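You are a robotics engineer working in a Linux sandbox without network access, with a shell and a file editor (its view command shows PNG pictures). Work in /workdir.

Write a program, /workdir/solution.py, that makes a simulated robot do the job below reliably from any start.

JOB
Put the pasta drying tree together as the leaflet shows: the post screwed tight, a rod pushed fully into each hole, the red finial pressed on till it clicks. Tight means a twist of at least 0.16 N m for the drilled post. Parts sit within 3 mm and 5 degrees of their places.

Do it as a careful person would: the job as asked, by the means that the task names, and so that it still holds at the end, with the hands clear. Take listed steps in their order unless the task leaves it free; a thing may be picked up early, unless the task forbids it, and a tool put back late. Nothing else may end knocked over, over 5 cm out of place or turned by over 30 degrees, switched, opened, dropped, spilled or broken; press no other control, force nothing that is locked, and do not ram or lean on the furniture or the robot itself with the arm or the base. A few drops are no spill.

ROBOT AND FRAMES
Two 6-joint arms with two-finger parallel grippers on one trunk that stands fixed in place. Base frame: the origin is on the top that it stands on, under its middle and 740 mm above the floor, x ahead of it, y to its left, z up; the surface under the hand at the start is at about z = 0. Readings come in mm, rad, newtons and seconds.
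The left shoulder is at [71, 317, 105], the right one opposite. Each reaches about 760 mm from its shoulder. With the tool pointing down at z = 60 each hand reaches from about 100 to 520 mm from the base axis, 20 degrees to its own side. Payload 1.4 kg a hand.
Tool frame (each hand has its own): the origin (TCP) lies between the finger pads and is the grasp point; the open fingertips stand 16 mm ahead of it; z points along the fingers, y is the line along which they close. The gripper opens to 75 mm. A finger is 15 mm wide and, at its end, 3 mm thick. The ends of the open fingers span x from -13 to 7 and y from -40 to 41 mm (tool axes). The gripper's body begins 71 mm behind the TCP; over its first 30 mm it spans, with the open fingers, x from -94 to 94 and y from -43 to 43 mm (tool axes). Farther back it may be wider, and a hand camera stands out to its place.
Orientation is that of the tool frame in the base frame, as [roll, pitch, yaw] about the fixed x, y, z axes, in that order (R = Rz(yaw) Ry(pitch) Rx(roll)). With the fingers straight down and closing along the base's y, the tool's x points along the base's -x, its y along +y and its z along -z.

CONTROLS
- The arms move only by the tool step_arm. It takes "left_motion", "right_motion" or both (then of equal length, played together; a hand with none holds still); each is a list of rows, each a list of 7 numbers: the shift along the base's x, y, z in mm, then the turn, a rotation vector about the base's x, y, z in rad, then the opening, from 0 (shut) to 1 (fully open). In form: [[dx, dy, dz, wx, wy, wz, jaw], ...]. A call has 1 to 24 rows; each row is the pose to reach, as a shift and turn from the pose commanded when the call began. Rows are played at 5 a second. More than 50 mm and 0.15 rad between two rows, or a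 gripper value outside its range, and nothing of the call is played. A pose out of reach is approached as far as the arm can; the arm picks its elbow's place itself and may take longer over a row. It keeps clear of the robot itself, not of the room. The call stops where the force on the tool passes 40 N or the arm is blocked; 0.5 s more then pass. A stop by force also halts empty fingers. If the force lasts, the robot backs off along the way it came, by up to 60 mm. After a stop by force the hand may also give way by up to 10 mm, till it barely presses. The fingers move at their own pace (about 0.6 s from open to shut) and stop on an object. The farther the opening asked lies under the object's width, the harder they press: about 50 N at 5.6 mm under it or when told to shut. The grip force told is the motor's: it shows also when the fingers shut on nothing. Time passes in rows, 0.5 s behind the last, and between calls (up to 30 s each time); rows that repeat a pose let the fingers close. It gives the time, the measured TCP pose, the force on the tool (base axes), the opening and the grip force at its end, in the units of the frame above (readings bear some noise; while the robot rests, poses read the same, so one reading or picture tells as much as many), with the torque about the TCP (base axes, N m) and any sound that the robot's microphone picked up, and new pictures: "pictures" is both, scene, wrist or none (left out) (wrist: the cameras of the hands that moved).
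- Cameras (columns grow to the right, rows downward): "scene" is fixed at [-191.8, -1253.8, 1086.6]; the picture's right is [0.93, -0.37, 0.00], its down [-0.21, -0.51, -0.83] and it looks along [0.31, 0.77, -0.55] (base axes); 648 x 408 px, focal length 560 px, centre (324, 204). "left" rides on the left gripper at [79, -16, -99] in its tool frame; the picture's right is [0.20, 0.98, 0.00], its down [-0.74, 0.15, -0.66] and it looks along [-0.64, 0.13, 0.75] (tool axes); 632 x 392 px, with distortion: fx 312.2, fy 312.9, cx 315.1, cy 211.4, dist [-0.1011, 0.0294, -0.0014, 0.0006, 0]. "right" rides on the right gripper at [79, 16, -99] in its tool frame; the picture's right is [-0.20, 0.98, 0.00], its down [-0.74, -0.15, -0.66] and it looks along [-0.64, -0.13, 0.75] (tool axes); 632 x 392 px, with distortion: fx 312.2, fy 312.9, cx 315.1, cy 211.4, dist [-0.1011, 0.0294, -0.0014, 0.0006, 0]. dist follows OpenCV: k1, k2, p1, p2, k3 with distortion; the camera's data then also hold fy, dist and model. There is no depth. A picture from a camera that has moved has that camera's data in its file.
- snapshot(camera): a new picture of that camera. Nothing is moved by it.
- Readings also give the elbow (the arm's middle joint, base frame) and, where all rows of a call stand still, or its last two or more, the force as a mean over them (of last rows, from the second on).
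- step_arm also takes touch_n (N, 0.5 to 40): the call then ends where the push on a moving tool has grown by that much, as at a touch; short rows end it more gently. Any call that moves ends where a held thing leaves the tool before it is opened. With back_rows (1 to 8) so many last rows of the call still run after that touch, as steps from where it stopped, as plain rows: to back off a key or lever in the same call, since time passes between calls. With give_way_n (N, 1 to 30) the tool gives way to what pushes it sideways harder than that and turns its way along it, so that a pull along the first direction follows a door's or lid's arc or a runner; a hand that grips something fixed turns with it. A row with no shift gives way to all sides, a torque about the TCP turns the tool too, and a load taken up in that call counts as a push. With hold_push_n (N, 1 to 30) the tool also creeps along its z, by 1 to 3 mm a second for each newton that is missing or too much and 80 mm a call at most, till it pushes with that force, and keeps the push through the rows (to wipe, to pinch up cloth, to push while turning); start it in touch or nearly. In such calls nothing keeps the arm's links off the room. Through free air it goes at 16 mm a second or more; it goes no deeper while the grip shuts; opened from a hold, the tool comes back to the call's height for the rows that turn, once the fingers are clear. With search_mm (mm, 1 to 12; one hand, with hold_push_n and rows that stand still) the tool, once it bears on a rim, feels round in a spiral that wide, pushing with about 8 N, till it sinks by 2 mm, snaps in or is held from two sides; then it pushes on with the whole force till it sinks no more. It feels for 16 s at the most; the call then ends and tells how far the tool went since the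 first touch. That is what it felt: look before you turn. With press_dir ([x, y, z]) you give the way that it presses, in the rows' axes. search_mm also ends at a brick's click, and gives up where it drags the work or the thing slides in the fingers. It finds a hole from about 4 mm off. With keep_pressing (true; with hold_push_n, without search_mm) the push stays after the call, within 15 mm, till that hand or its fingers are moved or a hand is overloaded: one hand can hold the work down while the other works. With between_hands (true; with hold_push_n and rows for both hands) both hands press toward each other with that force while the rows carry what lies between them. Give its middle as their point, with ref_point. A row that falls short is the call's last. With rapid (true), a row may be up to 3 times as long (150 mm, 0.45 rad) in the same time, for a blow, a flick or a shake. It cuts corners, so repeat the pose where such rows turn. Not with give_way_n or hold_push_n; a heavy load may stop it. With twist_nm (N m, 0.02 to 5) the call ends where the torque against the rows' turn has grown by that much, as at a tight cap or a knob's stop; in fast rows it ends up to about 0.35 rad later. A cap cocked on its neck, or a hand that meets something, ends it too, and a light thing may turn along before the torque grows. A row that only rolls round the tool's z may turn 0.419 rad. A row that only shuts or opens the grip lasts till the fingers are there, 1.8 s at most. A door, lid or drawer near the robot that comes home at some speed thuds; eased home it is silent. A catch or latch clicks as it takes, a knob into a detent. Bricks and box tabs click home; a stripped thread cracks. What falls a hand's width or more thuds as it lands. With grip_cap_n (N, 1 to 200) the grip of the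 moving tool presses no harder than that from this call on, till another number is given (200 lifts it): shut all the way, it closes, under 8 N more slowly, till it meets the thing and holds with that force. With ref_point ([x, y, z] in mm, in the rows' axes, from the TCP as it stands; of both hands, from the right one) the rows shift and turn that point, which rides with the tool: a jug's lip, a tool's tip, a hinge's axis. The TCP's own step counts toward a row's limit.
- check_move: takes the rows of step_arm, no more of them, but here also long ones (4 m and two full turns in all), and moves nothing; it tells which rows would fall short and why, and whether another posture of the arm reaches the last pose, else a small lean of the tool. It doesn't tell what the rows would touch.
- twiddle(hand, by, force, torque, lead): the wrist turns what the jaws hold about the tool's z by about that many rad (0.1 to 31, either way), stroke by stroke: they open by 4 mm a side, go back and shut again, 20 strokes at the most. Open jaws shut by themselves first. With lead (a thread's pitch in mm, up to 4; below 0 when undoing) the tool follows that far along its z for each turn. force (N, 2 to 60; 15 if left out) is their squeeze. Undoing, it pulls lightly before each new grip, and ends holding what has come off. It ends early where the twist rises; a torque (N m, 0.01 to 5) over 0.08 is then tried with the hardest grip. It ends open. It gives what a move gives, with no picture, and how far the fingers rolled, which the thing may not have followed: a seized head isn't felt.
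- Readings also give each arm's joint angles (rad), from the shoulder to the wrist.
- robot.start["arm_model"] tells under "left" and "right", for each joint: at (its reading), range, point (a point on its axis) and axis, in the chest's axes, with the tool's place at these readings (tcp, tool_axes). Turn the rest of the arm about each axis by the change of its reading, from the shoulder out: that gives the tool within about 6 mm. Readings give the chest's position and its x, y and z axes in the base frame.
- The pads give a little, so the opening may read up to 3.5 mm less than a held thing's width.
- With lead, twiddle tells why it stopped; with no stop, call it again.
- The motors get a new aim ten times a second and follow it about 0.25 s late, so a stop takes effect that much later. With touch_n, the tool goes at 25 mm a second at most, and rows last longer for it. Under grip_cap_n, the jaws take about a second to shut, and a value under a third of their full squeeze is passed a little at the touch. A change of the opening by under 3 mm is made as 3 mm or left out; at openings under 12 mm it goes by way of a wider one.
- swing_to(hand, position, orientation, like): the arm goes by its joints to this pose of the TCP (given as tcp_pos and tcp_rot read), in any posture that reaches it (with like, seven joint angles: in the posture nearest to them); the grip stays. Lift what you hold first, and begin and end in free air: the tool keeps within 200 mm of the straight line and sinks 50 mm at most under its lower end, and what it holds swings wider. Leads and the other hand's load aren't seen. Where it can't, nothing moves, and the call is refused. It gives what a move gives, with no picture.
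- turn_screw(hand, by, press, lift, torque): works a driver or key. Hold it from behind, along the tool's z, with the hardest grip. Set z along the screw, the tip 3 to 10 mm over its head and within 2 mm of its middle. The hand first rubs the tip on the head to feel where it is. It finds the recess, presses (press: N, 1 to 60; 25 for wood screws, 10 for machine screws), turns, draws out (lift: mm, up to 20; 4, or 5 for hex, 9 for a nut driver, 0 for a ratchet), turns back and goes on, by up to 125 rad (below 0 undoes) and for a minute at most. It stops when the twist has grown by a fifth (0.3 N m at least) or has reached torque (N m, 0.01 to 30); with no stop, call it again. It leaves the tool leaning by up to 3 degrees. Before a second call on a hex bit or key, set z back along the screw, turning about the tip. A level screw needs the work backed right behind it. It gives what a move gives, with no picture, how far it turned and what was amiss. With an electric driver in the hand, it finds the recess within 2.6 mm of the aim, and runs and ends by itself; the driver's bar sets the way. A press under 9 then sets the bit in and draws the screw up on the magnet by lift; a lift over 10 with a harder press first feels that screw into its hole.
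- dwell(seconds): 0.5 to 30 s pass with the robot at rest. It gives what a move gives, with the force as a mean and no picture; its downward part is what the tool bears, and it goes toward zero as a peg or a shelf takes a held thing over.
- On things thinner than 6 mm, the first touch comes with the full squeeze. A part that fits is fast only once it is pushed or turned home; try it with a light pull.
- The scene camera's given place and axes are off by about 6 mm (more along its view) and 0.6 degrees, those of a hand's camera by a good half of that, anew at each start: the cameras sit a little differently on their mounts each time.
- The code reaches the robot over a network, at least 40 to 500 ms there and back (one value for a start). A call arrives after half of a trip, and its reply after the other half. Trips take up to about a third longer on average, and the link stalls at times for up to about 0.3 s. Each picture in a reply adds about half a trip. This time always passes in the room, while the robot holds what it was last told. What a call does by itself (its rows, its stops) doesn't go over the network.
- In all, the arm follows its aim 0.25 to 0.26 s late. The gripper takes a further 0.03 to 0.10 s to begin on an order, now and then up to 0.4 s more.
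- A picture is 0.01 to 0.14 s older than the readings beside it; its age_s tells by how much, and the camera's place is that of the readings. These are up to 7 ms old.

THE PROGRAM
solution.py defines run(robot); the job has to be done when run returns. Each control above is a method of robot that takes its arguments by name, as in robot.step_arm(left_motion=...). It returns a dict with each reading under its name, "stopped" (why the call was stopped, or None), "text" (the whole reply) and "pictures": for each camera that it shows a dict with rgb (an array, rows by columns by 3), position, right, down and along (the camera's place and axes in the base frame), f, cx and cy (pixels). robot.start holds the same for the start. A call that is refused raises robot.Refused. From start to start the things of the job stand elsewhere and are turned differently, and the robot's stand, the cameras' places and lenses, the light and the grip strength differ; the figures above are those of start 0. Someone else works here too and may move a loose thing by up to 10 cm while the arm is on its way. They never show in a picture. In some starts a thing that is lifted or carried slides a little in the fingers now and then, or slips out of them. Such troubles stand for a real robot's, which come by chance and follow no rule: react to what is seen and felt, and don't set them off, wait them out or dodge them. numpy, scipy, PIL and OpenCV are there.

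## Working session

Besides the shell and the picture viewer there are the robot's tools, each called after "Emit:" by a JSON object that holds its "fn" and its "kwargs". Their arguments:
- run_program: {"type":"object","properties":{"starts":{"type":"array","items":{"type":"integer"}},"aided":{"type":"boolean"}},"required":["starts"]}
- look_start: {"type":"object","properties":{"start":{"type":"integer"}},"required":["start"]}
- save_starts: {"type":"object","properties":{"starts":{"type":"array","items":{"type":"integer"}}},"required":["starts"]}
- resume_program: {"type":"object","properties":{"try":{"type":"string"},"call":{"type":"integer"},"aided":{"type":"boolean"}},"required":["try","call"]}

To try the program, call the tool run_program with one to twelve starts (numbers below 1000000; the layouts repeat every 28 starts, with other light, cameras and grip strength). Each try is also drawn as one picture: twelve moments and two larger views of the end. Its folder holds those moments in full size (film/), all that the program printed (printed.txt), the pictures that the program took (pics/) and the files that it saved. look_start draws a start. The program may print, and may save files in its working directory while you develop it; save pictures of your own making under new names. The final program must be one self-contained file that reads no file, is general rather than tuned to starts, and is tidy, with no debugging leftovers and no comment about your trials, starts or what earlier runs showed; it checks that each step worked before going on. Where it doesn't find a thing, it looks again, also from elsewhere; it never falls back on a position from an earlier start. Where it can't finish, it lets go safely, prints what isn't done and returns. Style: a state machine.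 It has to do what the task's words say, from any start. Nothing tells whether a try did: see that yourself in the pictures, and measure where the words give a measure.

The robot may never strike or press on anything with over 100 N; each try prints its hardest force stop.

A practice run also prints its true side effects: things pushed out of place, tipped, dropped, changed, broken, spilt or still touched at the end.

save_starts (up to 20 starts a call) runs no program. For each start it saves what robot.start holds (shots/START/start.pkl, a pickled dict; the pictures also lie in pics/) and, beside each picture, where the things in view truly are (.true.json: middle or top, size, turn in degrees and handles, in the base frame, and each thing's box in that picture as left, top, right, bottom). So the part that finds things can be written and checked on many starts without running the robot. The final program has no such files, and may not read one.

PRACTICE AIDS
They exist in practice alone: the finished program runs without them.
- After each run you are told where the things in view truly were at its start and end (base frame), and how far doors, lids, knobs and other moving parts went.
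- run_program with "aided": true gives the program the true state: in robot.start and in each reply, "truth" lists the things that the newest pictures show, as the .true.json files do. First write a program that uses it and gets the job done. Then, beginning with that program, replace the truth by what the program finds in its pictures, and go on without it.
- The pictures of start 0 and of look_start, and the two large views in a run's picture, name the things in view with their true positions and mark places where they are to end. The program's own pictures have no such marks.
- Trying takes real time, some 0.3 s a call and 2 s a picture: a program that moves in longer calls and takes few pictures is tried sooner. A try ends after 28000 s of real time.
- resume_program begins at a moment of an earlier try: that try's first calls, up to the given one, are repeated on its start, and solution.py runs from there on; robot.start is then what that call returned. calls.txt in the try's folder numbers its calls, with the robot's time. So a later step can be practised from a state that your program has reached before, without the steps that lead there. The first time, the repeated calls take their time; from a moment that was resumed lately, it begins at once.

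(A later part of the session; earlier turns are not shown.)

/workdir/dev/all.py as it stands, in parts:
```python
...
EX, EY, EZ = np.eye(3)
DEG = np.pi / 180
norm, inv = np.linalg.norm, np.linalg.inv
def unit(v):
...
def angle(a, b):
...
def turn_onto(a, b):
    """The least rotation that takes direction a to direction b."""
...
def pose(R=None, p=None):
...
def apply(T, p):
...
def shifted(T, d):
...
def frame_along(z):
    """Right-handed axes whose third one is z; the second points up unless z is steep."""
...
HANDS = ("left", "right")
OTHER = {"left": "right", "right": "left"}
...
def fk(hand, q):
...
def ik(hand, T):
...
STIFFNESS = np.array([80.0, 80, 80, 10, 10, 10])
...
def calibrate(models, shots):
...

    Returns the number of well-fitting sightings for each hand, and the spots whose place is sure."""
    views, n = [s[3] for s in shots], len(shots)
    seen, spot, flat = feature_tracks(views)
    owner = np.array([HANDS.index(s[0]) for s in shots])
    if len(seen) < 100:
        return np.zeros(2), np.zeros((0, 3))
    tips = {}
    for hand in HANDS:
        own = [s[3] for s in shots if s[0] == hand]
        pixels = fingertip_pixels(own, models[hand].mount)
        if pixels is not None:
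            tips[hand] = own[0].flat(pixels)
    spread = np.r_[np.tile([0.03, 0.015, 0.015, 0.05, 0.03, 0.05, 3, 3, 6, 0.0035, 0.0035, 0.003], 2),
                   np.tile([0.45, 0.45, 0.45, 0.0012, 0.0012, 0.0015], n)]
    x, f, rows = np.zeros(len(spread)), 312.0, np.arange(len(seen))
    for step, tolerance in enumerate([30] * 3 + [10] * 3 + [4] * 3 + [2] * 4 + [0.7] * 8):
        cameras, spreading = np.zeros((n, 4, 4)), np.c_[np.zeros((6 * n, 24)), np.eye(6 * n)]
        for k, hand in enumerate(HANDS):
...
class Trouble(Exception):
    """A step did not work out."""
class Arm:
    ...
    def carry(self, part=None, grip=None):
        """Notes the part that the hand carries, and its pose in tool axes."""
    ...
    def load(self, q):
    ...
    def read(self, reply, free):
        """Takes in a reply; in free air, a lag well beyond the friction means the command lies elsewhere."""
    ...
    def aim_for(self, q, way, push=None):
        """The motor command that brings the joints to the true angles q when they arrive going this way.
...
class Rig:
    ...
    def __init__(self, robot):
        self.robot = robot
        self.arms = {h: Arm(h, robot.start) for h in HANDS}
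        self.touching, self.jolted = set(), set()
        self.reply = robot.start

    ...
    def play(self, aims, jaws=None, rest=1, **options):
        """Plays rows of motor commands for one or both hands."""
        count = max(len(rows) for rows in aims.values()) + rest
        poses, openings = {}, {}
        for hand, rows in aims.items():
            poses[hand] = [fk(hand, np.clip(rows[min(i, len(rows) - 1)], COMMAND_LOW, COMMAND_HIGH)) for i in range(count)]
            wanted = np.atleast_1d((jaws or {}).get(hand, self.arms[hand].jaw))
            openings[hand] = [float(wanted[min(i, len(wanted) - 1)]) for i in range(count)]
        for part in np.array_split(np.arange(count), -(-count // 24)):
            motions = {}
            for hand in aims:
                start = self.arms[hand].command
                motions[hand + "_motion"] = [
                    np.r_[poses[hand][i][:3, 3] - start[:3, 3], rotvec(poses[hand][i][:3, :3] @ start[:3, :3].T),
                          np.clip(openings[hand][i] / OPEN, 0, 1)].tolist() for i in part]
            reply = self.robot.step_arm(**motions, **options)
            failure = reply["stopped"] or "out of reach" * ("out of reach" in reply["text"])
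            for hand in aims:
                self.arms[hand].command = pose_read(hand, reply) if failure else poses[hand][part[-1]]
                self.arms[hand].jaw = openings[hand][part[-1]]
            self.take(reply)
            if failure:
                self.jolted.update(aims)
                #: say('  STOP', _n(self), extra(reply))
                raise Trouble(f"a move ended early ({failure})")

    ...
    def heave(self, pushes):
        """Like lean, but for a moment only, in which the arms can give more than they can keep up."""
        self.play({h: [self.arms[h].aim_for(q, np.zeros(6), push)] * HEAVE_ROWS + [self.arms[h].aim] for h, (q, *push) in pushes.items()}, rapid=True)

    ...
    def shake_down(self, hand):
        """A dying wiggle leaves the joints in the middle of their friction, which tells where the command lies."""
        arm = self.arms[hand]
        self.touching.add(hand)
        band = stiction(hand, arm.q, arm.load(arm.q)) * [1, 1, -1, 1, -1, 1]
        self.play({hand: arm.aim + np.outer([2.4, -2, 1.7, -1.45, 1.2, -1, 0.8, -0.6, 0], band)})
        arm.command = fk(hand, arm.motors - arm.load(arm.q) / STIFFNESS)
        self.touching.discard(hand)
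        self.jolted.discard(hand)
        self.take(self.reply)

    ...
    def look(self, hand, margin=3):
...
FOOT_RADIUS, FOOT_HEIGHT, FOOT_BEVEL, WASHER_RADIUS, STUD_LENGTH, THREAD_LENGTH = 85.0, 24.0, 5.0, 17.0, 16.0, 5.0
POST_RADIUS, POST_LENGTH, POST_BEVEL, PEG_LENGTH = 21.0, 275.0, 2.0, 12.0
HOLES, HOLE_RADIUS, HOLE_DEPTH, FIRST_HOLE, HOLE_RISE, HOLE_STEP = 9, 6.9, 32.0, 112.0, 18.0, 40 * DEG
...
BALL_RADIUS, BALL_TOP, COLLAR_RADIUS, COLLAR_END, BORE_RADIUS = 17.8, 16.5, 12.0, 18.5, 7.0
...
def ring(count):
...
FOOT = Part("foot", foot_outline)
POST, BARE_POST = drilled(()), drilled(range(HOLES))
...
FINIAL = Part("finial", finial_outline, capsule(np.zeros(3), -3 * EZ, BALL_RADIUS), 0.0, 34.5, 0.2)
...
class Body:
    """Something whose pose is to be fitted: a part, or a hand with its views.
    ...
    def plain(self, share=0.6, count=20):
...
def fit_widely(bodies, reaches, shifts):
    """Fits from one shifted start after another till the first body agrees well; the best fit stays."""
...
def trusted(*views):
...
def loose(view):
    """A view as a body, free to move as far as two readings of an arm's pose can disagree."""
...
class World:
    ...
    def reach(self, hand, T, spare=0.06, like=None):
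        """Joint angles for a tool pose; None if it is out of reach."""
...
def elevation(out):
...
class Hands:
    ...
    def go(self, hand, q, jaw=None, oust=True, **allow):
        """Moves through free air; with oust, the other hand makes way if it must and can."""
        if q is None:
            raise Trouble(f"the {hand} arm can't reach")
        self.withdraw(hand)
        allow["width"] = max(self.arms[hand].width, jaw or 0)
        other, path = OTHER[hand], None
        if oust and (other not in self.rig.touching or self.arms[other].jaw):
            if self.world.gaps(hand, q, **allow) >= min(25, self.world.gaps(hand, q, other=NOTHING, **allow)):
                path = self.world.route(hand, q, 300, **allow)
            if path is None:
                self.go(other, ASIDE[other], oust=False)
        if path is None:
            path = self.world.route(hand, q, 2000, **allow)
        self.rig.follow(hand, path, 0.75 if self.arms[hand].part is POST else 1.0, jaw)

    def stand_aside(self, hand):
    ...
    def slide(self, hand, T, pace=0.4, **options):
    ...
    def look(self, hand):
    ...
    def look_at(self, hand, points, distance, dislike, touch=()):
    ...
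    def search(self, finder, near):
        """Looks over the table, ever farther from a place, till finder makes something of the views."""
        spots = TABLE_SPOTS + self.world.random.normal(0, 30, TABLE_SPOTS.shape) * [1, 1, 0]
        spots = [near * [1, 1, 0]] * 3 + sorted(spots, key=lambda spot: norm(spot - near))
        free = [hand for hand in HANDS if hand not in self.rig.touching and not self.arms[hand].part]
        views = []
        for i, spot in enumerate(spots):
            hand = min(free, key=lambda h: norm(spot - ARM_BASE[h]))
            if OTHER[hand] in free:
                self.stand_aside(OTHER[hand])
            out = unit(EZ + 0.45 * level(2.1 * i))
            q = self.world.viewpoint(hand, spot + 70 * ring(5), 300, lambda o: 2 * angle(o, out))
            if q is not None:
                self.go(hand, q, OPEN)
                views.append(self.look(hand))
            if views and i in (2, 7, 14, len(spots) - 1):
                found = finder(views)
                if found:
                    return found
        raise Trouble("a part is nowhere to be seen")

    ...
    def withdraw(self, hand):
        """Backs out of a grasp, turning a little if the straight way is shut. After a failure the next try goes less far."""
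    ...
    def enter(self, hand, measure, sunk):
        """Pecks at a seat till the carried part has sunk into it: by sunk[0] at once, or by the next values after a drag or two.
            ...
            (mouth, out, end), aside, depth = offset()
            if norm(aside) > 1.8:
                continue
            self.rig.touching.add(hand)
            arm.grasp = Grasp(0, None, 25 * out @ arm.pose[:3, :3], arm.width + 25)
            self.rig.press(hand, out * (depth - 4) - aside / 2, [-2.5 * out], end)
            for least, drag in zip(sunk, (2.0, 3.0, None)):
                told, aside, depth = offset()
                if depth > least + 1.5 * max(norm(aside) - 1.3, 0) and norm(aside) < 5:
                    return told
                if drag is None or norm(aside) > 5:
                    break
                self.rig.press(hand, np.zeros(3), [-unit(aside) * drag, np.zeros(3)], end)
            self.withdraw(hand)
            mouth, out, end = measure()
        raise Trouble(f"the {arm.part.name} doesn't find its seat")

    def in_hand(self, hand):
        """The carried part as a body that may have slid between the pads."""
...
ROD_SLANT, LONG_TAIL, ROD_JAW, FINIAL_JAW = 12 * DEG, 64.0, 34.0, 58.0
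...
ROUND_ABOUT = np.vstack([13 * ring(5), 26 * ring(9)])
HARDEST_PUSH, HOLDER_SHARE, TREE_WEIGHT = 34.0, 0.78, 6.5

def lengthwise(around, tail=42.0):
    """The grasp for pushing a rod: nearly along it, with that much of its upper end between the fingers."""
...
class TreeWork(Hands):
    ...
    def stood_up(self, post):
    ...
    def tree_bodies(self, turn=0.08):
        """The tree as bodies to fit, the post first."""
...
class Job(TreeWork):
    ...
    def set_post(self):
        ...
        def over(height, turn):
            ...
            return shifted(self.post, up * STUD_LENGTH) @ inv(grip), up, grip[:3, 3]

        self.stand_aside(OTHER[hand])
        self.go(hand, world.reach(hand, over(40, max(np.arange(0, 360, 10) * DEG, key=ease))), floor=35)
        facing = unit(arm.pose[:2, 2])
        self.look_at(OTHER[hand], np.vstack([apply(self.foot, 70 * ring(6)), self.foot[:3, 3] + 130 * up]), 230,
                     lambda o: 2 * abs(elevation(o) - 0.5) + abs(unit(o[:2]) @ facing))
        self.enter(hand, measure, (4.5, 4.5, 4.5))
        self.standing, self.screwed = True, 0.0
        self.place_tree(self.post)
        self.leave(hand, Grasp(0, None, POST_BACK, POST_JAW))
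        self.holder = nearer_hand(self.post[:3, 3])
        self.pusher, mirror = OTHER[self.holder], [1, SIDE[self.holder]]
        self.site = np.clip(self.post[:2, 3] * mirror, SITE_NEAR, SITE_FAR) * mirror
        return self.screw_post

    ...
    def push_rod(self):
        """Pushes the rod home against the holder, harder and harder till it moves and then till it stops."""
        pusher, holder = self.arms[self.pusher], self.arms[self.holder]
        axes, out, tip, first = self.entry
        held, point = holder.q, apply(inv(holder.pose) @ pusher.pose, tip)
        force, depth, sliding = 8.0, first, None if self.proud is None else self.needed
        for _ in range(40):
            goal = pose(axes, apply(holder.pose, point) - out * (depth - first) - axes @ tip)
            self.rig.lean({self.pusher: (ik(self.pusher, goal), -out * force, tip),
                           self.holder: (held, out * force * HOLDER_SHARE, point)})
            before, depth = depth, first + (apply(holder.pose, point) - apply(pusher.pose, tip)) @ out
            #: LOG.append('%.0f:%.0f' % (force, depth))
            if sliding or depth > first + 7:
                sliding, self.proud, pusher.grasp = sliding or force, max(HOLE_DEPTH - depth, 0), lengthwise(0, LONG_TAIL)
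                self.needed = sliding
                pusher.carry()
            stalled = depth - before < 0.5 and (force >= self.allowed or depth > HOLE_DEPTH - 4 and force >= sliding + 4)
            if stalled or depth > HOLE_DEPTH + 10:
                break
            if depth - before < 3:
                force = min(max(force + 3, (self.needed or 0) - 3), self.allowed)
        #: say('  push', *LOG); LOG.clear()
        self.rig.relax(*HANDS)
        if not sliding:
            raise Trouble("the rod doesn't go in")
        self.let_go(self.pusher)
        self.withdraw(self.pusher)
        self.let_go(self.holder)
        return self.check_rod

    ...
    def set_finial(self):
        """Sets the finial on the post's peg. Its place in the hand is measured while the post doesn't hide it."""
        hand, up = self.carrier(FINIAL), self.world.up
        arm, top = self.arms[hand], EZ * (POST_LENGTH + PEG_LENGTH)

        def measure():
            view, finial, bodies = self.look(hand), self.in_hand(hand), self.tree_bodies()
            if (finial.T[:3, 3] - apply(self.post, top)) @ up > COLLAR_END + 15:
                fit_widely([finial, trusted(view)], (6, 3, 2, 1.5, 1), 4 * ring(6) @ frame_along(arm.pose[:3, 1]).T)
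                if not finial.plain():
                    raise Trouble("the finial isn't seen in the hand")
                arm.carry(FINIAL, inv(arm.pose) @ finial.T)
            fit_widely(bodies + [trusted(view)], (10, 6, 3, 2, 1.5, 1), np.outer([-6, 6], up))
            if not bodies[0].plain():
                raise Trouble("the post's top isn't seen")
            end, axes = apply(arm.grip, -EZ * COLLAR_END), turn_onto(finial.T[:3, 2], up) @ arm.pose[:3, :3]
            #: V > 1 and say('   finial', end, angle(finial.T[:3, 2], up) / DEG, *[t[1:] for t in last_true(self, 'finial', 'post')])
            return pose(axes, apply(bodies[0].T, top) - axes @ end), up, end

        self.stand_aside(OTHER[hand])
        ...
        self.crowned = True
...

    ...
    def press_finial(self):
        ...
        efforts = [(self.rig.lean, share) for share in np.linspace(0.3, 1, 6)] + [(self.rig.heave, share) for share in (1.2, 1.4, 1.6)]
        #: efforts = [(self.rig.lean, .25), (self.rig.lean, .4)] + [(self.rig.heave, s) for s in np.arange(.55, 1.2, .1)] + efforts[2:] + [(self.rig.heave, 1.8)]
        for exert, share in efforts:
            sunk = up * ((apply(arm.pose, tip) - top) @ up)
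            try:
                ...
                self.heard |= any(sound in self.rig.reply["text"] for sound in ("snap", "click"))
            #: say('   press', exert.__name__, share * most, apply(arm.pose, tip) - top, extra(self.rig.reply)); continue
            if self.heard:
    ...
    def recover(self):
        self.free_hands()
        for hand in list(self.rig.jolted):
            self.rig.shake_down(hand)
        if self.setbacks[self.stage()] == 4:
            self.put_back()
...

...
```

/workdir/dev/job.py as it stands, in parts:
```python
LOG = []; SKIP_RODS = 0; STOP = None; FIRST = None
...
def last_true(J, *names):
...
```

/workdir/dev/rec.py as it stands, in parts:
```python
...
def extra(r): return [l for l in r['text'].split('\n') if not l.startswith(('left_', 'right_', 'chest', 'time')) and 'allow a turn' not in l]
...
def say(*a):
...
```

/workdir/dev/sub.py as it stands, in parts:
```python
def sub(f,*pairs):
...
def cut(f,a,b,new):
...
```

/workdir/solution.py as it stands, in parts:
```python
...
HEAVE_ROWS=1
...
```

```bash
cd /workdir && sed -n 280,312p src/i_job.py && cat dev/job.py dev/sub.py
```

```text
        return self.push_rod

    def regrip_rod(self):
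        """Takes a fresh grip on a rod that sticks half way, with its end close to the palm."""
        hand, grasp = self.pusher, lengthwise(self.around, LONG_TAIL)
        grasp = grasp._replace(back=grasp.back * 0.95)
        T = self.post @ seated_rod(self.filled, self.proud)
        self.go(hand, self.world.reach(hand, T @ grasp.T @ pose(p=grasp.back), 0.0), grasp.jaw, floor=35)
        T = self.see_rod(self.look(hand))[1] @ pose(p=self.proud * EZ)
        self.close_on(hand, ROD, T @ grasp.T, grasp)
        tool = self.arms[hand].pose
        self.entry = tool[:3, :3], T[:3, 2], apply(inv(tool), rod_ends(T)[0]), HOLE_DEPTH - self.proud
        self.needed += 5
        return self.push_rod

    def push_rod(self):
        """Pushes the rod home against the holder, harder and harder till it moves and then till it stops."""
        pusher, holder = self.arms[self.pusher], self.arms[self.holder]
        axes, out, tip, first = self.entry
        held, point = holder.q, apply(inv(holder.pose) @ pusher.pose, tip)
        force, depth, sliding = 8.0, first, None if self.proud is None else self.needed
        for _ in range(40):
            goal = pose(axes, apply(holder.pose, point) - out * (depth - first) - axes @ tip)
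            self.rig.lean({self.pusher: (ik(self.pusher, goal), -out * force, tip),
                           self.holder: (held, out * force * HOLDER_SHARE, point)})
            before, depth = depth, first + (apply(holder.pose, point) - apply(pusher.pose, tip)) @ out
            #: LOG.append('%.0f:%.0f' % (force, depth))
            if sliding or depth > first + 7:
                sliding, self.proud, pusher.grasp = sliding or force, max(HOLE_DEPTH - depth, 0), lengthwise(0, LONG_TAIL)
                self.needed = sliding
                pusher.carry()
            stalled = depth - before < 0.5 and (force >= self.allowed or depth > HOLE_DEPTH - 4 and force >= sliding + 4)
            if stalled or depth > HOLE_DEPTH + 10:

LOG = []; SKIP_RODS = 0; STOP = None; FIRST = None
def _tracer(J):
    """Logs chosen locals whenever chosen lines have run."""
    import sys, linecache
def _wrap(cls, name, after):
    f = getattr(cls, name)
    def g(s, *a, **k):
        r = f(s, *a, **k); after(s, r, *a, **k); return r
    setattr(cls, name, g)
def _n(rig): return rig.robot.first + len(rig.robot.log) - 1
_fit = fit_together; FITS = []; _J = []
def fit_together(bodies, reaches):
    import sys
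    caller = sys._getframe(1); who = caller.f_code.co_name
    if who in ('fit', 'fit_widely'): caller = caller.f_back; who = caller.f_code.co_name
    if who in ('find_foot', 'find_lying_post', 'rod_from_streak', 'find_ball', '<listcomp>'): return _fit(bodies, reaches)
    T0 = [b.T for b in bodies]; pre = [(b.part and b.part.name, b.T, b.spread, b.about, [(v.tag, v.camera, v.doubt) for v in b.views], [bodies.index(m) for m in b.moved_by]) for b in bodies]
    _fit(bodies, reaches)
    FITS.append(dict(n=_n(_J[0].rig), who=who, pre=pre, filled=_J[0].filled, reaches=reaches, T=[b.T for b in bodies], q=[(b.share, b.count) for b in bodies],
                     pics=[(v.tag, [v.project(moved_outline(b.T, b.part.outline(apply(inv(b.T), v.eye)))[:, 0]).astype(np.float32) for b in bodies if b.part]) for c in bodies for v in c.views]))
    if not QUIET: _tell(who, bodies, T0)
QUIET = []; _wide = fit_widely
def fit_widely(bodies, reaches, shifts):
    import sys
    T0 = [b.T for b in bodies]; QUIET.append(1); n = len(FITS); _wide(bodies, reaches, shifts); QUIET.clear()
    del FITS[n + 1:]; FITS[-1].update(who=sys._getframe(1).f_code.co_name, T=[b.T for b in bodies], q=[(b.share, b.count) for b in bodies], pics=[(v.tag, [v.project(moved_outline(b.T, b.part.outline(apply(inv(b.T), v.eye)))[:, 0]).astype(np.float32) for b in bodies if b.part]) for c in bodies for v in c.views])
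    _tell(sys._getframe(1).f_code.co_name, bodies, T0)
def _tell(who, bodies, T0):
    if V > 2 or min([b.share for b in bodies if b.part][:1]) < .7: say('   fit', _n(_J[0].rig), who, *['%s %.2f/%d %s' % (b.part.name, b.share, b.count, apply(b.T, b.about) - apply(T, b.about)) for b, T in zip(bodies, T0) if b.part][:2])
_look = Rig.look; VIEWS = {}
def _look2(s, hand, margin=3):
    v = _look(s, hand, margin); v.tag = len(s.robot.log) - 1; o = s.arms[OTHER[hand]]; VIEWS[v.tag] = (hand, s.arms[hand].pose, s.arms[hand].width, v.camera, o.q, o.width); return v
Rig.look = _look2
_wrap(Rig, 'creep', lambda s, r, hand, T, out, point: V > 2 and say('   creep', _n(s), apply(s.arms[hand].pose, point) - apply(T, point)))
_wrap(TreeWork, 'stroke', lambda s, r, hand, plan, *a, **k: V > 1 + (not s.tight) and say('  stroke', _n(s.rig), hand, np.r_[plan[0], plan[1]] * [1 / DEG, 1, 1 / DEG, 1]))
_wrap(Hands, 'close_on', lambda s, r, hand, part, T, g: V > 2 and say('   closed', _n(s.rig), hand, part.name, s.arms[hand].width, (inv(T) @ s.arms[hand].pose)[:3, 3]))
def last_true(J, *names):
    r = next((r for k, _, r in J.rig.robot.log[::-1] if k == 'snapshot'), {})
    return [(t['name'][-4:], t['centre'], t.get('yaw'), t.get('tilt')) for t in r.get('truth', []) if any(n in t['name'] for n in names) and 'board' not in t['name']]
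def experiment(robot, J):
    if J is None: J = Job(robot); J.state = 'survey'
    _J.append(J); J.state = FIRST or J.state
    try:
        for i in range(600):
            if J.state is None or (STOP and i and STOP(J)): break
            t = time.process_time(); name = J.state
            nxt = J.step(getattr(J, name)) if hasattr(J, 'step') else getattr(J, name)()
            J.state = nxt and nxt.__name__
            if SKIP_RODS and J.state == 'turn_tree': J.state = 'press_finial' if J.crowned else 'pass_finial' if J.carrier(FINIAL) else 'fetch_finial'
            keep('cp_%d_%s' % (_n(J.rig), J.state), J); say('>', name, _n(J.rig), 't%d' % J.rig.reply['time'], 'r%d' % (time.time() - robot.t0))
    finally:
        pickle.dump((FITS, VIEWS), open('fits.pkl', 'wb'))
V = 2
def sub(f,*pairs):
    f='/workdir/src/'+next(x for x in __import__('os').listdir('/workdir/src') if x.startswith(f+'_')) if len(f)==1 else f
    s=open(f).read()
    for a,b in zip(pairs[::2],pairs[1::2]):
        if isinstance(a,tuple):
            assert s.count(a[0])==1,(f,a[0],s.count(a[0]));i=s.index(a[0]);j=s.index(a[1],i+1) if a[1] else len(s);s=s[:i]+b+s[j:]
        else:
            assert s.count(a)==1,(f,a,s.count(a));s=s.replace(a,b)
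    open(f,'w').write(s)

def cut(f,a,b,new):
    import glob
    p=glob.glob(f'/workdir/src/{f}_*.py')[0];s=open(p).read();i=s.index(a);j=s.index(b,i);open(p,'w').write(s[:i]+new+s[j:])
```

```bash
cd /workdir && cat src/a_geom.py | head -220
```

```text
import collections
import contextlib
import copy
import itertools

import cv2
import numpy as np
from scipy import ndimage
from scipy.sparse.csgraph import dijkstra
from scipy.spatial.distance import cdist
from scipy.spatial.transform import Rotation

# ---------------------------------------------------------------- geometry

EX, EY, EZ = np.eye(3)
DEG = np.pi / 180
norm, inv = np.linalg.norm, np.linalg.inv


def unit(v):
    v = np.asarray(v, float)
    return v / np.maximum(norm(v, axis=-1, keepdims=True), 1e-12)


def rot(v):
    return Rotation.from_rotvec(v).as_matrix()


def rotvec(R):
    return Rotation.from_matrix(R).as_rotvec()


def wrap(a):
    return (a + np.pi) % (2 * np.pi) - np.pi


def heading(v):
    return np.arctan2(v[1], v[0])


def level(a):
    return np.array([np.cos(a), np.sin(a), 0.0])


def angle(a, b):
    return np.arctan2(norm(np.cross(a, b)), np.dot(a, b))


def across(v, axis):
    return v - axis * (v @ axis)


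def turn_onto(a, b):
    """The least rotation that takes direction a to direction b."""
    return rot(unit(np.cross(a, b)) * angle(a, b))


def pose(R=None, p=None):
    T = np.eye(4)
    if R is not None:
        T[:3, :3] = R
    if p is not None:
        T[:3, 3] = p
    return T


def apply(T, p):
    return np.asarray(p, float) @ T[:3, :3].T + T[:3, 3]


def shifted(T, d):
    return pose(p=d) @ T


def turned(T, R, about):
    return pose(R, about - R @ about) @ T


def backed(T, distance):
    return T @ pose(p=-EZ * distance)


def frame_along(z):
    """Right-handed axes whose third one is z; the second points up unless z is steep."""
    z = unit(z)
    x = unit(np.cross(EZ if abs(z[2]) < 0.8 else EY, z))
    return np.column_stack([x, np.cross(z, x), z])


def tool_axes(yaw, pitch, roll=0.0):
    """Tool pointing down, tipped forward by pitch towards the heading yaw."""
    return rot(EZ * yaw) @ rot(-EY * pitch) @ np.diag([-1.0, 1, -1]) @ rot(EZ * roll)


def random_turns(random, count):
    """That many poses at the origin, turned every way."""
    poses = np.tile(np.eye(4), (count, 1, 1))
    poses[:, :3, :3] = Rotation.from_quat(random.normal(size=(count, 4))).as_matrix()
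    return poses


def capsule(a, b, radius):
    return np.r_[a, b, radius].astype(float)


def moved_capsule(T, c):
    return capsule(apply(T, c[:3]), apply(T, c[3:6]), c[6])


def capsule_gaps(points, capsules):
    """Distance of each point from the nearest capsule."""
    gaps = np.full(points.shape[:-1], 1e4)
    for c in capsules:
        d, way = points - c[:3], c[3:6] - c[:3]
        t = np.clip(d @ way / max(way @ way, 1e-9), 0, 1)
        gaps = np.minimum(gaps, norm(d - t[..., None] * way, axis=-1) - c[6])
    return gaps


def hidden(eye, points, capsules):
    """Which points lie in or behind one of the capsules."""
    capsules = np.reshape(capsules, (-1, 7))
    sight, start, way = points - eye, capsules[:, :3] - eye, capsules[:, 3:6] - capsules[:, :3]
    ss, sa, sw = (sight ** 2).sum(-1, keepdims=True), sight @ start.T, sight @ way.T
    aa, aw, ww = (start ** 2).sum(1), (start * way).sum(1), (way ** 2).sum(1) + 1e-9
    t = np.clip((sa * sw - aw * ss) / (ss * ww - sw ** 2 + 1e-9), 0, 1)
    s = np.clip((sa + t * sw) / ss, 0, 1)
    t = np.clip((s * sw - aw) / ww, 0, 1)
    return (s * s * ss + aa + t * t * ww + 2 * (t * aw - s * sa - s * t * sw) < capsules[:, 6] ** 2).any(-1)


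# -------------------------------------------------------------- kinematics

HANDS = ("left", "right")
OTHER = {"left": "right", "right": "left"}
SIDE = {"left": 1.0, "right": -1.0}
ARM_BASE = {h: np.array([60.0, 300.0 * SIDE[h], 105.0]) for h in HANDS}
JOINT_AXIS = (2, 1, 1, 1, 2, 0)
LINKS = np.array([[20, 0, 0], [0, 0, 264], [245, 0, 60], [74, 0, 0], [0, 0, 0], [166.3, 0, -44]])
WRIST = np.array([-44, 0, -166.3, 1])
TOOL_ZERO = np.array([[0.0, 0, 1], [0, 1, 0], [-1, 0, 0]])
Q_LOW = np.array([-2.55, -1.535, -1.535, -1.535, -1.535, -2.059])
Q_HIGH = np.array([2.55, 2.059, 1.483, 1.535, 1.535, 2.059])
COMMAND_LOW, COMMAND_HIGH = Q_LOW + [0.01, 0.01, 0.43, 0.01, 0.11, 0.01], Q_HIGH - [0.01, 0.01, 0.01, 0.01, 0.11, 0.01]


def chain(hand, q):
    """Joint origins (n, 7, 3) and link axes (n, 7, 3, 3); the last ones are the tool's."""
    q = np.atleast_2d(q)
    n = len(q)
    points, frames = np.empty((n, 7, 3)), np.empty((n, 7, 3, 3))
    points[:, 0] = ARM_BASE[hand]
    R = np.eye(3)
    cos, sin = np.cos(q), np.sin(q)
    for j, k in enumerate(JOINT_AXIS):
        a, b = (k + 1) % 3, (k + 2) % 3
        step = np.zeros((n, 3, 3))
        step[:, k, k] = 1
        step[:, a, a] = step[:, b, b] = cos[:, j]
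        step[:, b, a], step[:, a, b] = sin[:, j], -sin[:, j]
        R = R @ step
        frames[:, j] = R
        points[:, j + 1] = points[:, j] + R @ LINKS[j]
    frames[:, 6] = R @ TOOL_ZERO
    return points, frames


def fk(hand, q):
    points, frames = chain(hand, q)
    return pose(frames[0, 6], points[0, 6])


def ik_all(hand, T):
    """Joint angles for any number of tool poses, whatever the joint limits; NaN for those too far off."""
    w = T[..., :3, :] @ WRIST - ARM_BASE[hand]
    q1 = np.arctan2(w[..., 1], w[..., 0])
    c, s, M = np.cos(q1)[..., None], np.sin(q1)[..., None], T[..., :3, :3] @ TOOL_ZERO.T
    ahead, aside = c * M[..., 0, :] + s * M[..., 1, :], c * M[..., 1, :] - s * M[..., 0, :]
    pitch = np.arctan2(-M[..., 2, 0], ahead[..., 0])
    x = np.hypot(w[..., 0], w[..., 1]) - 20 - 74 * np.cos(pitch)
    z = w[..., 2] + 74 * np.sin(pitch)
    upper, fore = 264.0, np.hypot(245, 60)
    bend = (x * x + z * z - upper ** 2 - fore ** 2) / (2 * upper * fore)
    bend = np.arccos(np.where(abs(bend) > 0.985, np.nan, bend))
    q2 = np.arctan2(x, z) - np.arctan2(fore * np.sin(bend), upper + fore * np.cos(bend))
    q3 = bend - np.arctan2(245, 60)
    return np.array([q1, q2, q3, wrap(pitch - q2 - q3), np.arcsin(aside[..., 0] * (1 - 1e-12)),
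                     np.arctan2(-aside[..., 2], aside[..., 1])]).T


def ik(hand, T):
    q = ik_all(hand, T)
    return None if np.isnan(q[2]) else q


def slack(q):
    """How far the nearest joint is from its end."""
    return np.minimum(q - Q_LOW, Q_HIGH - q).min(-1)


def joints_read(hand, reply):
    a, s = reply[hand + "_joint angles"], SIDE[hand]
    return np.array([-s * a[0], a[1], a[3] - np.pi / 2, a[4], s * (a[5] - np.pi / 2), -s * a[6]])


def jacobian(hand, q):
    points, frames = chain(hand, q)
    axes = np.array([frames[0, j, :, k] for j, k in enumerate(JOINT_AXIS)])
    return np.vstack([np.cross(axes, points[0, 6] - points[0, :6]).T, axes.T])


def pose_read(hand, reply):
    return pose(Rotation.from_euler("xyz", reply[hand + "_tcp_rot"]).as_matrix(), reply[hand + "_tcp_pos"])
```

View /tmp/a.png

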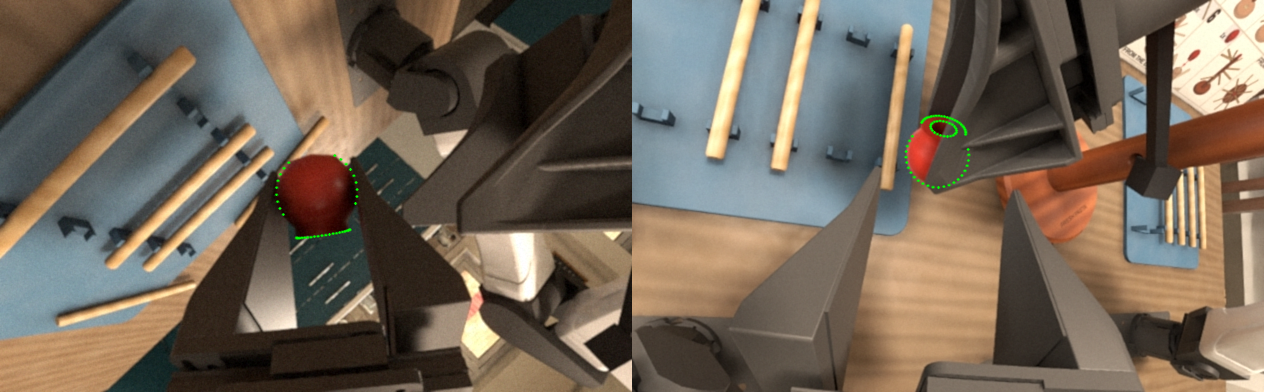

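```bash
cd /workdir && sed -n 252,281p src/i_job.py && grep -n "def loose" -A14 src/e_vision.py && grep -n "class Body" -A48 src/e_vision.py && grep -n "def fit_widely" -A28 src/e_vision.py
```

```text
            raise Trouble("the next hole is out of reach")
        palm = self.world.body(self.holder, ik(self.holder, on_post(self.post, *place)), POST_JAW, NOTHING)
        if self.world.gaps(self.pusher, self.arms[self.pusher].q, other=palm, things={}, floor=0) < 25:
            self.stand_aside(self.pusher)
        self.grip_post(self.holder, *place)
        return self.start_rod if self.proud is None else self.regrip_rod

    def start_rod(self):
        """Sets the rod's tip into the mouth of the next hole."""
        hand, k = self.pusher, self.filled
        arm, grips = self.arms[hand], []
        ready = seated_rod(k, HOLE_DEPTH) @ pose(rot(EZ * self.around))

        def measure():
            view, rod, bodies = self.look(hand), self.in_hand(hand), self.tree_bodies(0.03)
            fit_together([rod, trusted(view)], (16, 7, 3, 1.5))
            if hand not in self.rig.touching:
                grips.append(inv(arm.pose) @ rod.T)
            view.screens += ROD.capsules(rod.T)
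            fit_together(bodies + [trusted(view)], (10, 6, 3, 2, 1.5, 1))
            if not (rod.plain(0.5) and bodies[0].plain()):
                raise Trouble("rod and hole aren't seen together")
            #: V > 2 and say('   tip in tool', rod_ends(grips[-1])[0], 'hole', apply(bodies[0].T, hole_mouth(k)), heading((bodies[0].T @ hole_frame(k))[:3, 2]) / DEG)
            return bodies[0].T @ ready @ inv(grips[-1]), (bodies[0].T @ ready)[:3, 2], rod_ends(grips[-1])[0]

        self.go(hand, self.world.reach(hand, self.post @ ready @ pose(p=25 * EZ) @ inv(arm.grip), 0.02), floor=35)
        aligned, out, tip = self.enter(hand, measure, (2.0, 1.2, 0.3))
        self.entry = aligned[:3, :3], out, tip, FREE_DEPTH
        return self.push_rod

330:def loose(view):
331-    """A view as a body, free to move as far as two readings of an arm's pose can disagree."""
332-    body = Body(None, view.camera, [2.5, 2.5, 2.5, 0.01, 0.01, 0.01], views=[view])
333-    body.views[0].doubt = 0.15
334-    return body
335-
336-
337-def fit(views, part, T, spread, reaches=(6, 4, 2, 1.5), about=(0, 0, 0)):
338-    body = Body(part, T, spread, about)
339-    fit_together([body, trusted(*views)], reaches)
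340-    return body
341-
342-
343-# ------------------------------------------------- finding parts on the table
344-
230:class Body:
231-    """Something whose pose is to be fitted: a part, or a hand with its views.
232-
233-    spread is how far off T may be, or how far it may have slipped on its carrier: shifts and turns about
234-    a point, in its own axes. A pinched rod's sides lie where the holding hand's camera expects them.
235-    After the fit, share and count tell how many of its edge points agree."""
236-
237-    def __init__(self, part, T, spread, about=(0, 0, 0), views=(), carrier=None, pinched=False):
238-        self.part, self.T, self.about, self.pinched = part, T, np.asarray(about, float), pinched
239-        self.spread = np.maximum(np.broadcast_to(spread, 6), 1e-5)
240-        self.views = [copy.copy(view) for view in views]
241-        self.moved_by = [self] + (carrier.moved_by if carrier else [])
242-        self.share, self.count = 0.0, 0
243-
244-    def plain(self, share=0.6, count=20):
245-        return self.share > share and self.count >= count
246-
247-    def move(self, M):
248-        self.T = M @ self.T
249-        for view in self.views:
250-            view.place(M @ view.camera)
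251-
252-    def motion(self, points):
253-        """How points that ride on it move with each of its six freedoms: an array (n, 6, 3)."""
254-        axes = np.broadcast_to(self.T[:3, :3].T, (len(points), 3, 3))
255-        return np.concatenate([axes, np.cross(axes, (points - apply(self.T, self.about))[:, None])], 1)
256-
257-
258-def relative_motion(bodies, part, base, points):
259-    return np.concatenate([((b in part.moved_by) - (b in base.moved_by)) * b.motion(points) for b in bodies], 1)
260-
261-
262-def edge_equations(bodies, reach, end_reach):
263-    """For each edge point: offset, weight, scale, noise, body, outline and how the offset follows each freedom."""
264-    found = []
265-    for (i, body), base in itertools.product(enumerate(bodies), bodies):
266-        for view in base.views if body.part else ():
267-            screens = view.screens + [c for b in bodies if b.part and b is not body for c in b.part.capsules(b.T)]
268-            outline = moved_outline(body.T, body.part.outline(apply(inv(body.T), view.eye)))
269-            pinched = body.pinched and norm(view.eye - apply(body.T, body.about)) < 150
270-            pieces = [edge_offsets(view, outline, min(reach, 1.5) if pinched else reach, body.part.bright * (not pinched), screens)]
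271-            if body.part is ROD and end_reach:
272-                pieces += [end_offsets(view.unmasked() if pinched else view, T, end_reach, screens) for T in (body.T, body.T @ FLIP)]
273-            for points, normal, offset, distinct in (piece for piece in pieces if len(piece[0])):
274-                slope = ((view.project(points[:, None] + 0.05 * np.eye(3)) - view.project(points)[:, None]) *
275-                         normal[:, None]).sum(-1) / 0.05
276-                rows = np.einsum("nij,nj->ni", relative_motion(bodies, body, base, points), slope)
277-                scale = norm(slope, axis=1)
278-                found.append(np.c_[offset, distinct, scale, np.hypot(0.6, view.doubt * scale),
311:def fit_widely(bodies, reaches, shifts):
312-    """Fits from one shifted start after another till the first body agrees well; the best fit stays."""
313-    starts, root, results = [body.T for body in bodies], bodies[0].moved_by[-1], []
314-    for shift in [np.zeros(3), *shifts]:
315-        for body, T in zip(bodies, starts):
316-            body.move(shifted(T, shift * (root in body.moved_by)) @ inv(body.T))
317-        fit_together(bodies, reaches)
318-        results.append([(body.T, body.share, body.count) for body in bodies])
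319-        if bodies[0].plain(0.88):
320-            break
321-    for body, (T, share, count) in zip(bodies, max(results, key=lambda result: sum(s * c for _, s, c in result))):
322-        body.move(T @ inv(body.T))
323-        body.share, body.count = share, count
324-
325-
326-def trusted(*views):
327-    return Body(None, np.eye(4), 0, views=views)
328-
329-
330-def loose(view):
331-    """A view as a body, free to move as far as two readings of an arm's pose can disagree."""
332-    body = Body(None, view.camera, [2.5, 2.5, 2.5, 0.01, 0.01, 0.01], views=[view])
333-    body.views[0].doubt = 0.15
334-    return body
335-
336-
337-def fit(views, part, T, spread, reaches=(6, 4, 2, 1.5), about=(0, 0, 0)):
338-    body = Body(part, T, spread, about)
339-    fit_together([body, trusted(*views)], reaches)
```

```bash
cd /workdir && cat > /tmp/e1.py <<'EOF'
exec(open('dev/sub.py').read())
sub('c', "[self.arms[h].aim_for(q, np.zeros(6), push)] * HEAVE_ROWS + [self.arms[h].aim] for h, (q, *push) in pushes.items()}, rapid=True)",
 "[self.arms[h].aim_for(q, np.zeros(6), push), self.arms[h].aim] for h, (q, *push) in pushes.items()}, rapid=True)")
sub('i', "        #: efforts = [(self.rig.lean, .25), (self.rig.lean, .4)] + [(self.rig.heave, s) for s in np.arange(.55, 1.2, .1)] + efforts[2:] + [(self.rig.heave, 1.8)]\n", "",
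 "extra(self.rig.reply)); continue", "extra(self.rig.reply))")
cut('i', "        force, depth, sliding = 8.0, first,", "        #: say('  push', *LOG)", '''        force, depth, sliding = 8.0, first, None if self.proud is None else self.needed
        utmost = min(1.4 * self.allowed, HARDEST_HEAVE)
        for _ in range(50):
            goal = ik(self.pusher, pose(axes, apply(holder.pose, point) - out * (depth - first) - axes @ tip))
            efforts = [(self.rig.lean, min(force, self.allowed))] + [(self.rig.heave, force)] * int(force > self.allowed)
            for exert, push in efforts:
                exert({self.pusher: (goal, -out * push, tip), self.holder: (held, out * push * HOLDER_SHARE, point)})
            before, depth = depth, first + (apply(holder.pose, point) - apply(pusher.pose, tip)) @ out
            #: LOG.append('%.0f:%.0f' % (force, depth))
            if sliding or depth > first + 7:
                sliding, self.proud, pusher.grasp = sliding or force, max(HOLE_DEPTH - depth, 0), lengthwise(0, LONG_TAIL)
                self.needed = sliding
                pusher.carry()
            stalled = depth - before < 0.5 and (force >= utmost or depth > HOLE_DEPTH - 4 and force >= sliding + 4)
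            if stalled or depth > HOLE_DEPTH + 10:
                break
            if depth - before < 3:
                force = min(max(force + 3, (self.needed or 0) - 3), utmost)
''')
sub('h', "HARDEST_PUSH, HOLDER_SHARE, TREE_WEIGHT = 34.0, 0.78, 6.5", "HARDEST_PUSH, HARDEST_HEAVE, HOLDER_SHARE, TREE_WEIGHT = 34.0, 38.0, 0.78, 6.5")
cut('i', "        def measure():\n            post, foot = self.in_hand(hand)", "        self.standing, self.screwed = True, 0.0", '''        def watch(athwart):
            return self.look_at(OTHER[hand], np.vstack([apply(self.foot, 70 * ring(6)), self.foot[:3, 3] + 130 * up]), 230,
                                lambda o: 2 * abs(elevation(o) - 0.5) + 1.5 * abs(unit(o[:2]) @ unit(athwart[:2])))

        def measure():
            post, foot = self.in_hand(hand), Body(FOOT, self.foot, [5, 5, 2.5, 0.005, 0.005, 0])
            views, high = [self.look(OTHER[hand])], (post.T - foot.T)[:3, 3] @ up > STUD_LENGTH + 12
            if high:
                views.append(watch(views[0].eye - foot.T[:3, 3]))
            else:
                post.spread[2] = foot.spread[2] = 0.2
            fit_widely([foot, post, trusted(self.look(hand))] + [loose(view) for view in views], (12, 8, 4, 2, 1.5), ROUND_ABOUT)
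            if not foot.plain(0.5):
                self.foot = self.search(find_foot, self.foot[:3, 3]).T
                raise Trouble("the foot isn't where it was")
            if not post.plain():
                raise Trouble("the post isn't seen in the hand")
            grip = inv(arm.pose) @ post.T
            if high:
                arm.carry(POST, grip)
                self.foot = pose(self.foot[:3, :3], foot.T[:3, 3])
            #: V > 1 and say('   post', high, post.T[:3, 3], foot.T[:3, 3], *[t[1] for t in last_true(self, 'post', 'foot')])
            self.post = pose(self.stood_up(post.T)[:3, :3], foot.T[:3, 3])
            return shifted(self.post, up * STUD_LENGTH) @ inv(grip), up, grip[:3, 3]

        self.stand_aside(OTHER[hand])
        self.go(hand, world.reach(hand, over(40, max(np.arange(0, 360, 10) * DEG, key=ease))), floor=35)
        watch(arm.pose[:3, 1])
        self.enter(hand, measure, (4.5, 4.5, 4.5))
''')
sub('g', '''                if depth > least + 1.5 * max(norm(aside) - 1.3, 0) and norm(aside) < 5:''', '''                if depth > least + np.clip(1.5 * norm(aside) - 2, 0, 3.5) and norm(aside) < 7:''',
'''            self.withdraw(hand)
            mouth, out, end = measure()
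''', '''            self.withdraw(hand)
            self.rig.shake_down(hand)
            mouth, out, end = measure()
''')
sub('c', '''        arm.command = fk(hand, arm.motors - arm.load(arm.q) / STIFFNESS)
''', '''        arm.command, arm.bias = fk(hand, arm.motors - arm.load(arm.q) / STIFFNESS), np.zeros(6)
''')
cut('i', "        arm, top = self.arms[hand], EZ * (POST_LENGTH + PEG_LENGTH)", "        self.stand_aside(OTHER[hand])\n        self.go(hand, self.world.reach(hand, shifted(self.plan_crown", '''        arm, top, tries = self.arms[hand], EZ * (POST_LENGTH + PEG_LENGTH), collections.deque([-5, 0, 2.5, -2.5, 5])

        def measure():
            finial, bodies = self.in_hand(hand), self.tree_bodies()
            above = (finial.T[:3, 3] - apply(self.post, top)) @ up - COLLAR_END
            if above > 15:
                fit_widely([finial, trusted(self.look(hand))], (6, 3, 2, 1.5, 1), 4 * ring(6) @ frame_along(arm.pose[:3, 1]).T)
                if not finial.plain():
                    raise Trouble("the finial isn't seen in the hand")
                arm.carry(FINIAL, inv(arm.pose) @ finial.T)
                self.slide(hand, shifted(arm.pose, (10 - above) * up))
                tries.rotate(-1)
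            fit_widely(bodies + [trusted(self.look(hand))], (10, 6, 3, 2, 1.5, 1), np.outer([-6, 6], up))
            if not bodies[0].plain():
                raise Trouble("the post's top isn't seen")
            end, axes = apply(arm.grip, -EZ * COLLAR_END), turn_onto((arm.pose @ arm.grip)[:3, 2], up) @ arm.pose[:3, :3]
            #: V > 1 and say('   finial', tries[0], end, angle(finial.T[:3, 2], up) / DEG, *[t[1:] for t in last_true(self, 'finial', 'post')])
            return pose(axes, apply(bodies[0].T, top) + tries[0] * np.cross(axes[:, 1], up) - axes @ end), up, end

''')
sub('i', '''        """Sets the finial on the post's peg. Its place in the hand is measured while the post doesn't hide it."""''',
'''        """Sets the finial on the post's peg. Its place in the hand is measured while the post doesn't hide it.

        One camera tells distance poorly, so later tries aim a little nearer or farther."""''',
'''        for hand in list(self.rig.jolted):
            self.rig.shake_down(hand)
''', '''        for hand in HANDS:
            self.rig.shake_down(hand)
''')
sub('c', "        self.touching, self.jolted = set(), set()\n", "        self.touching = set()\n", "                self.jolted.update(aims)\n", "", "        self.jolted.discard(hand)\n", "")
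EOF
python3 /tmp/e1.py && grep -n "jolted" src/*.py dev/*.py | head; ./dry 3 8 2>&1 | tail -8
```

```text
dev/all.py:628:        self.touching, self.jolted = set(), set()
dev/all.py:658:                self.jolted.update(aims)
dev/all.py:722:        self.jolted.discard(hand)
dev/all.py:2603:        for hand in list(self.rig.jolted):
1 The tree is put together.
1 3 done [28, 28, 28, 27, 27, 27, 27, 27, 26, 28] pass 1 back 0 find 3 sim 1244 cpu 38
1 The tree is put together.
1 8 done [28, 28, 28, 28, 28, 28, 28, 28, 29, 29] pass 2 back 0 find 2 sim 1251 cpu 42
```

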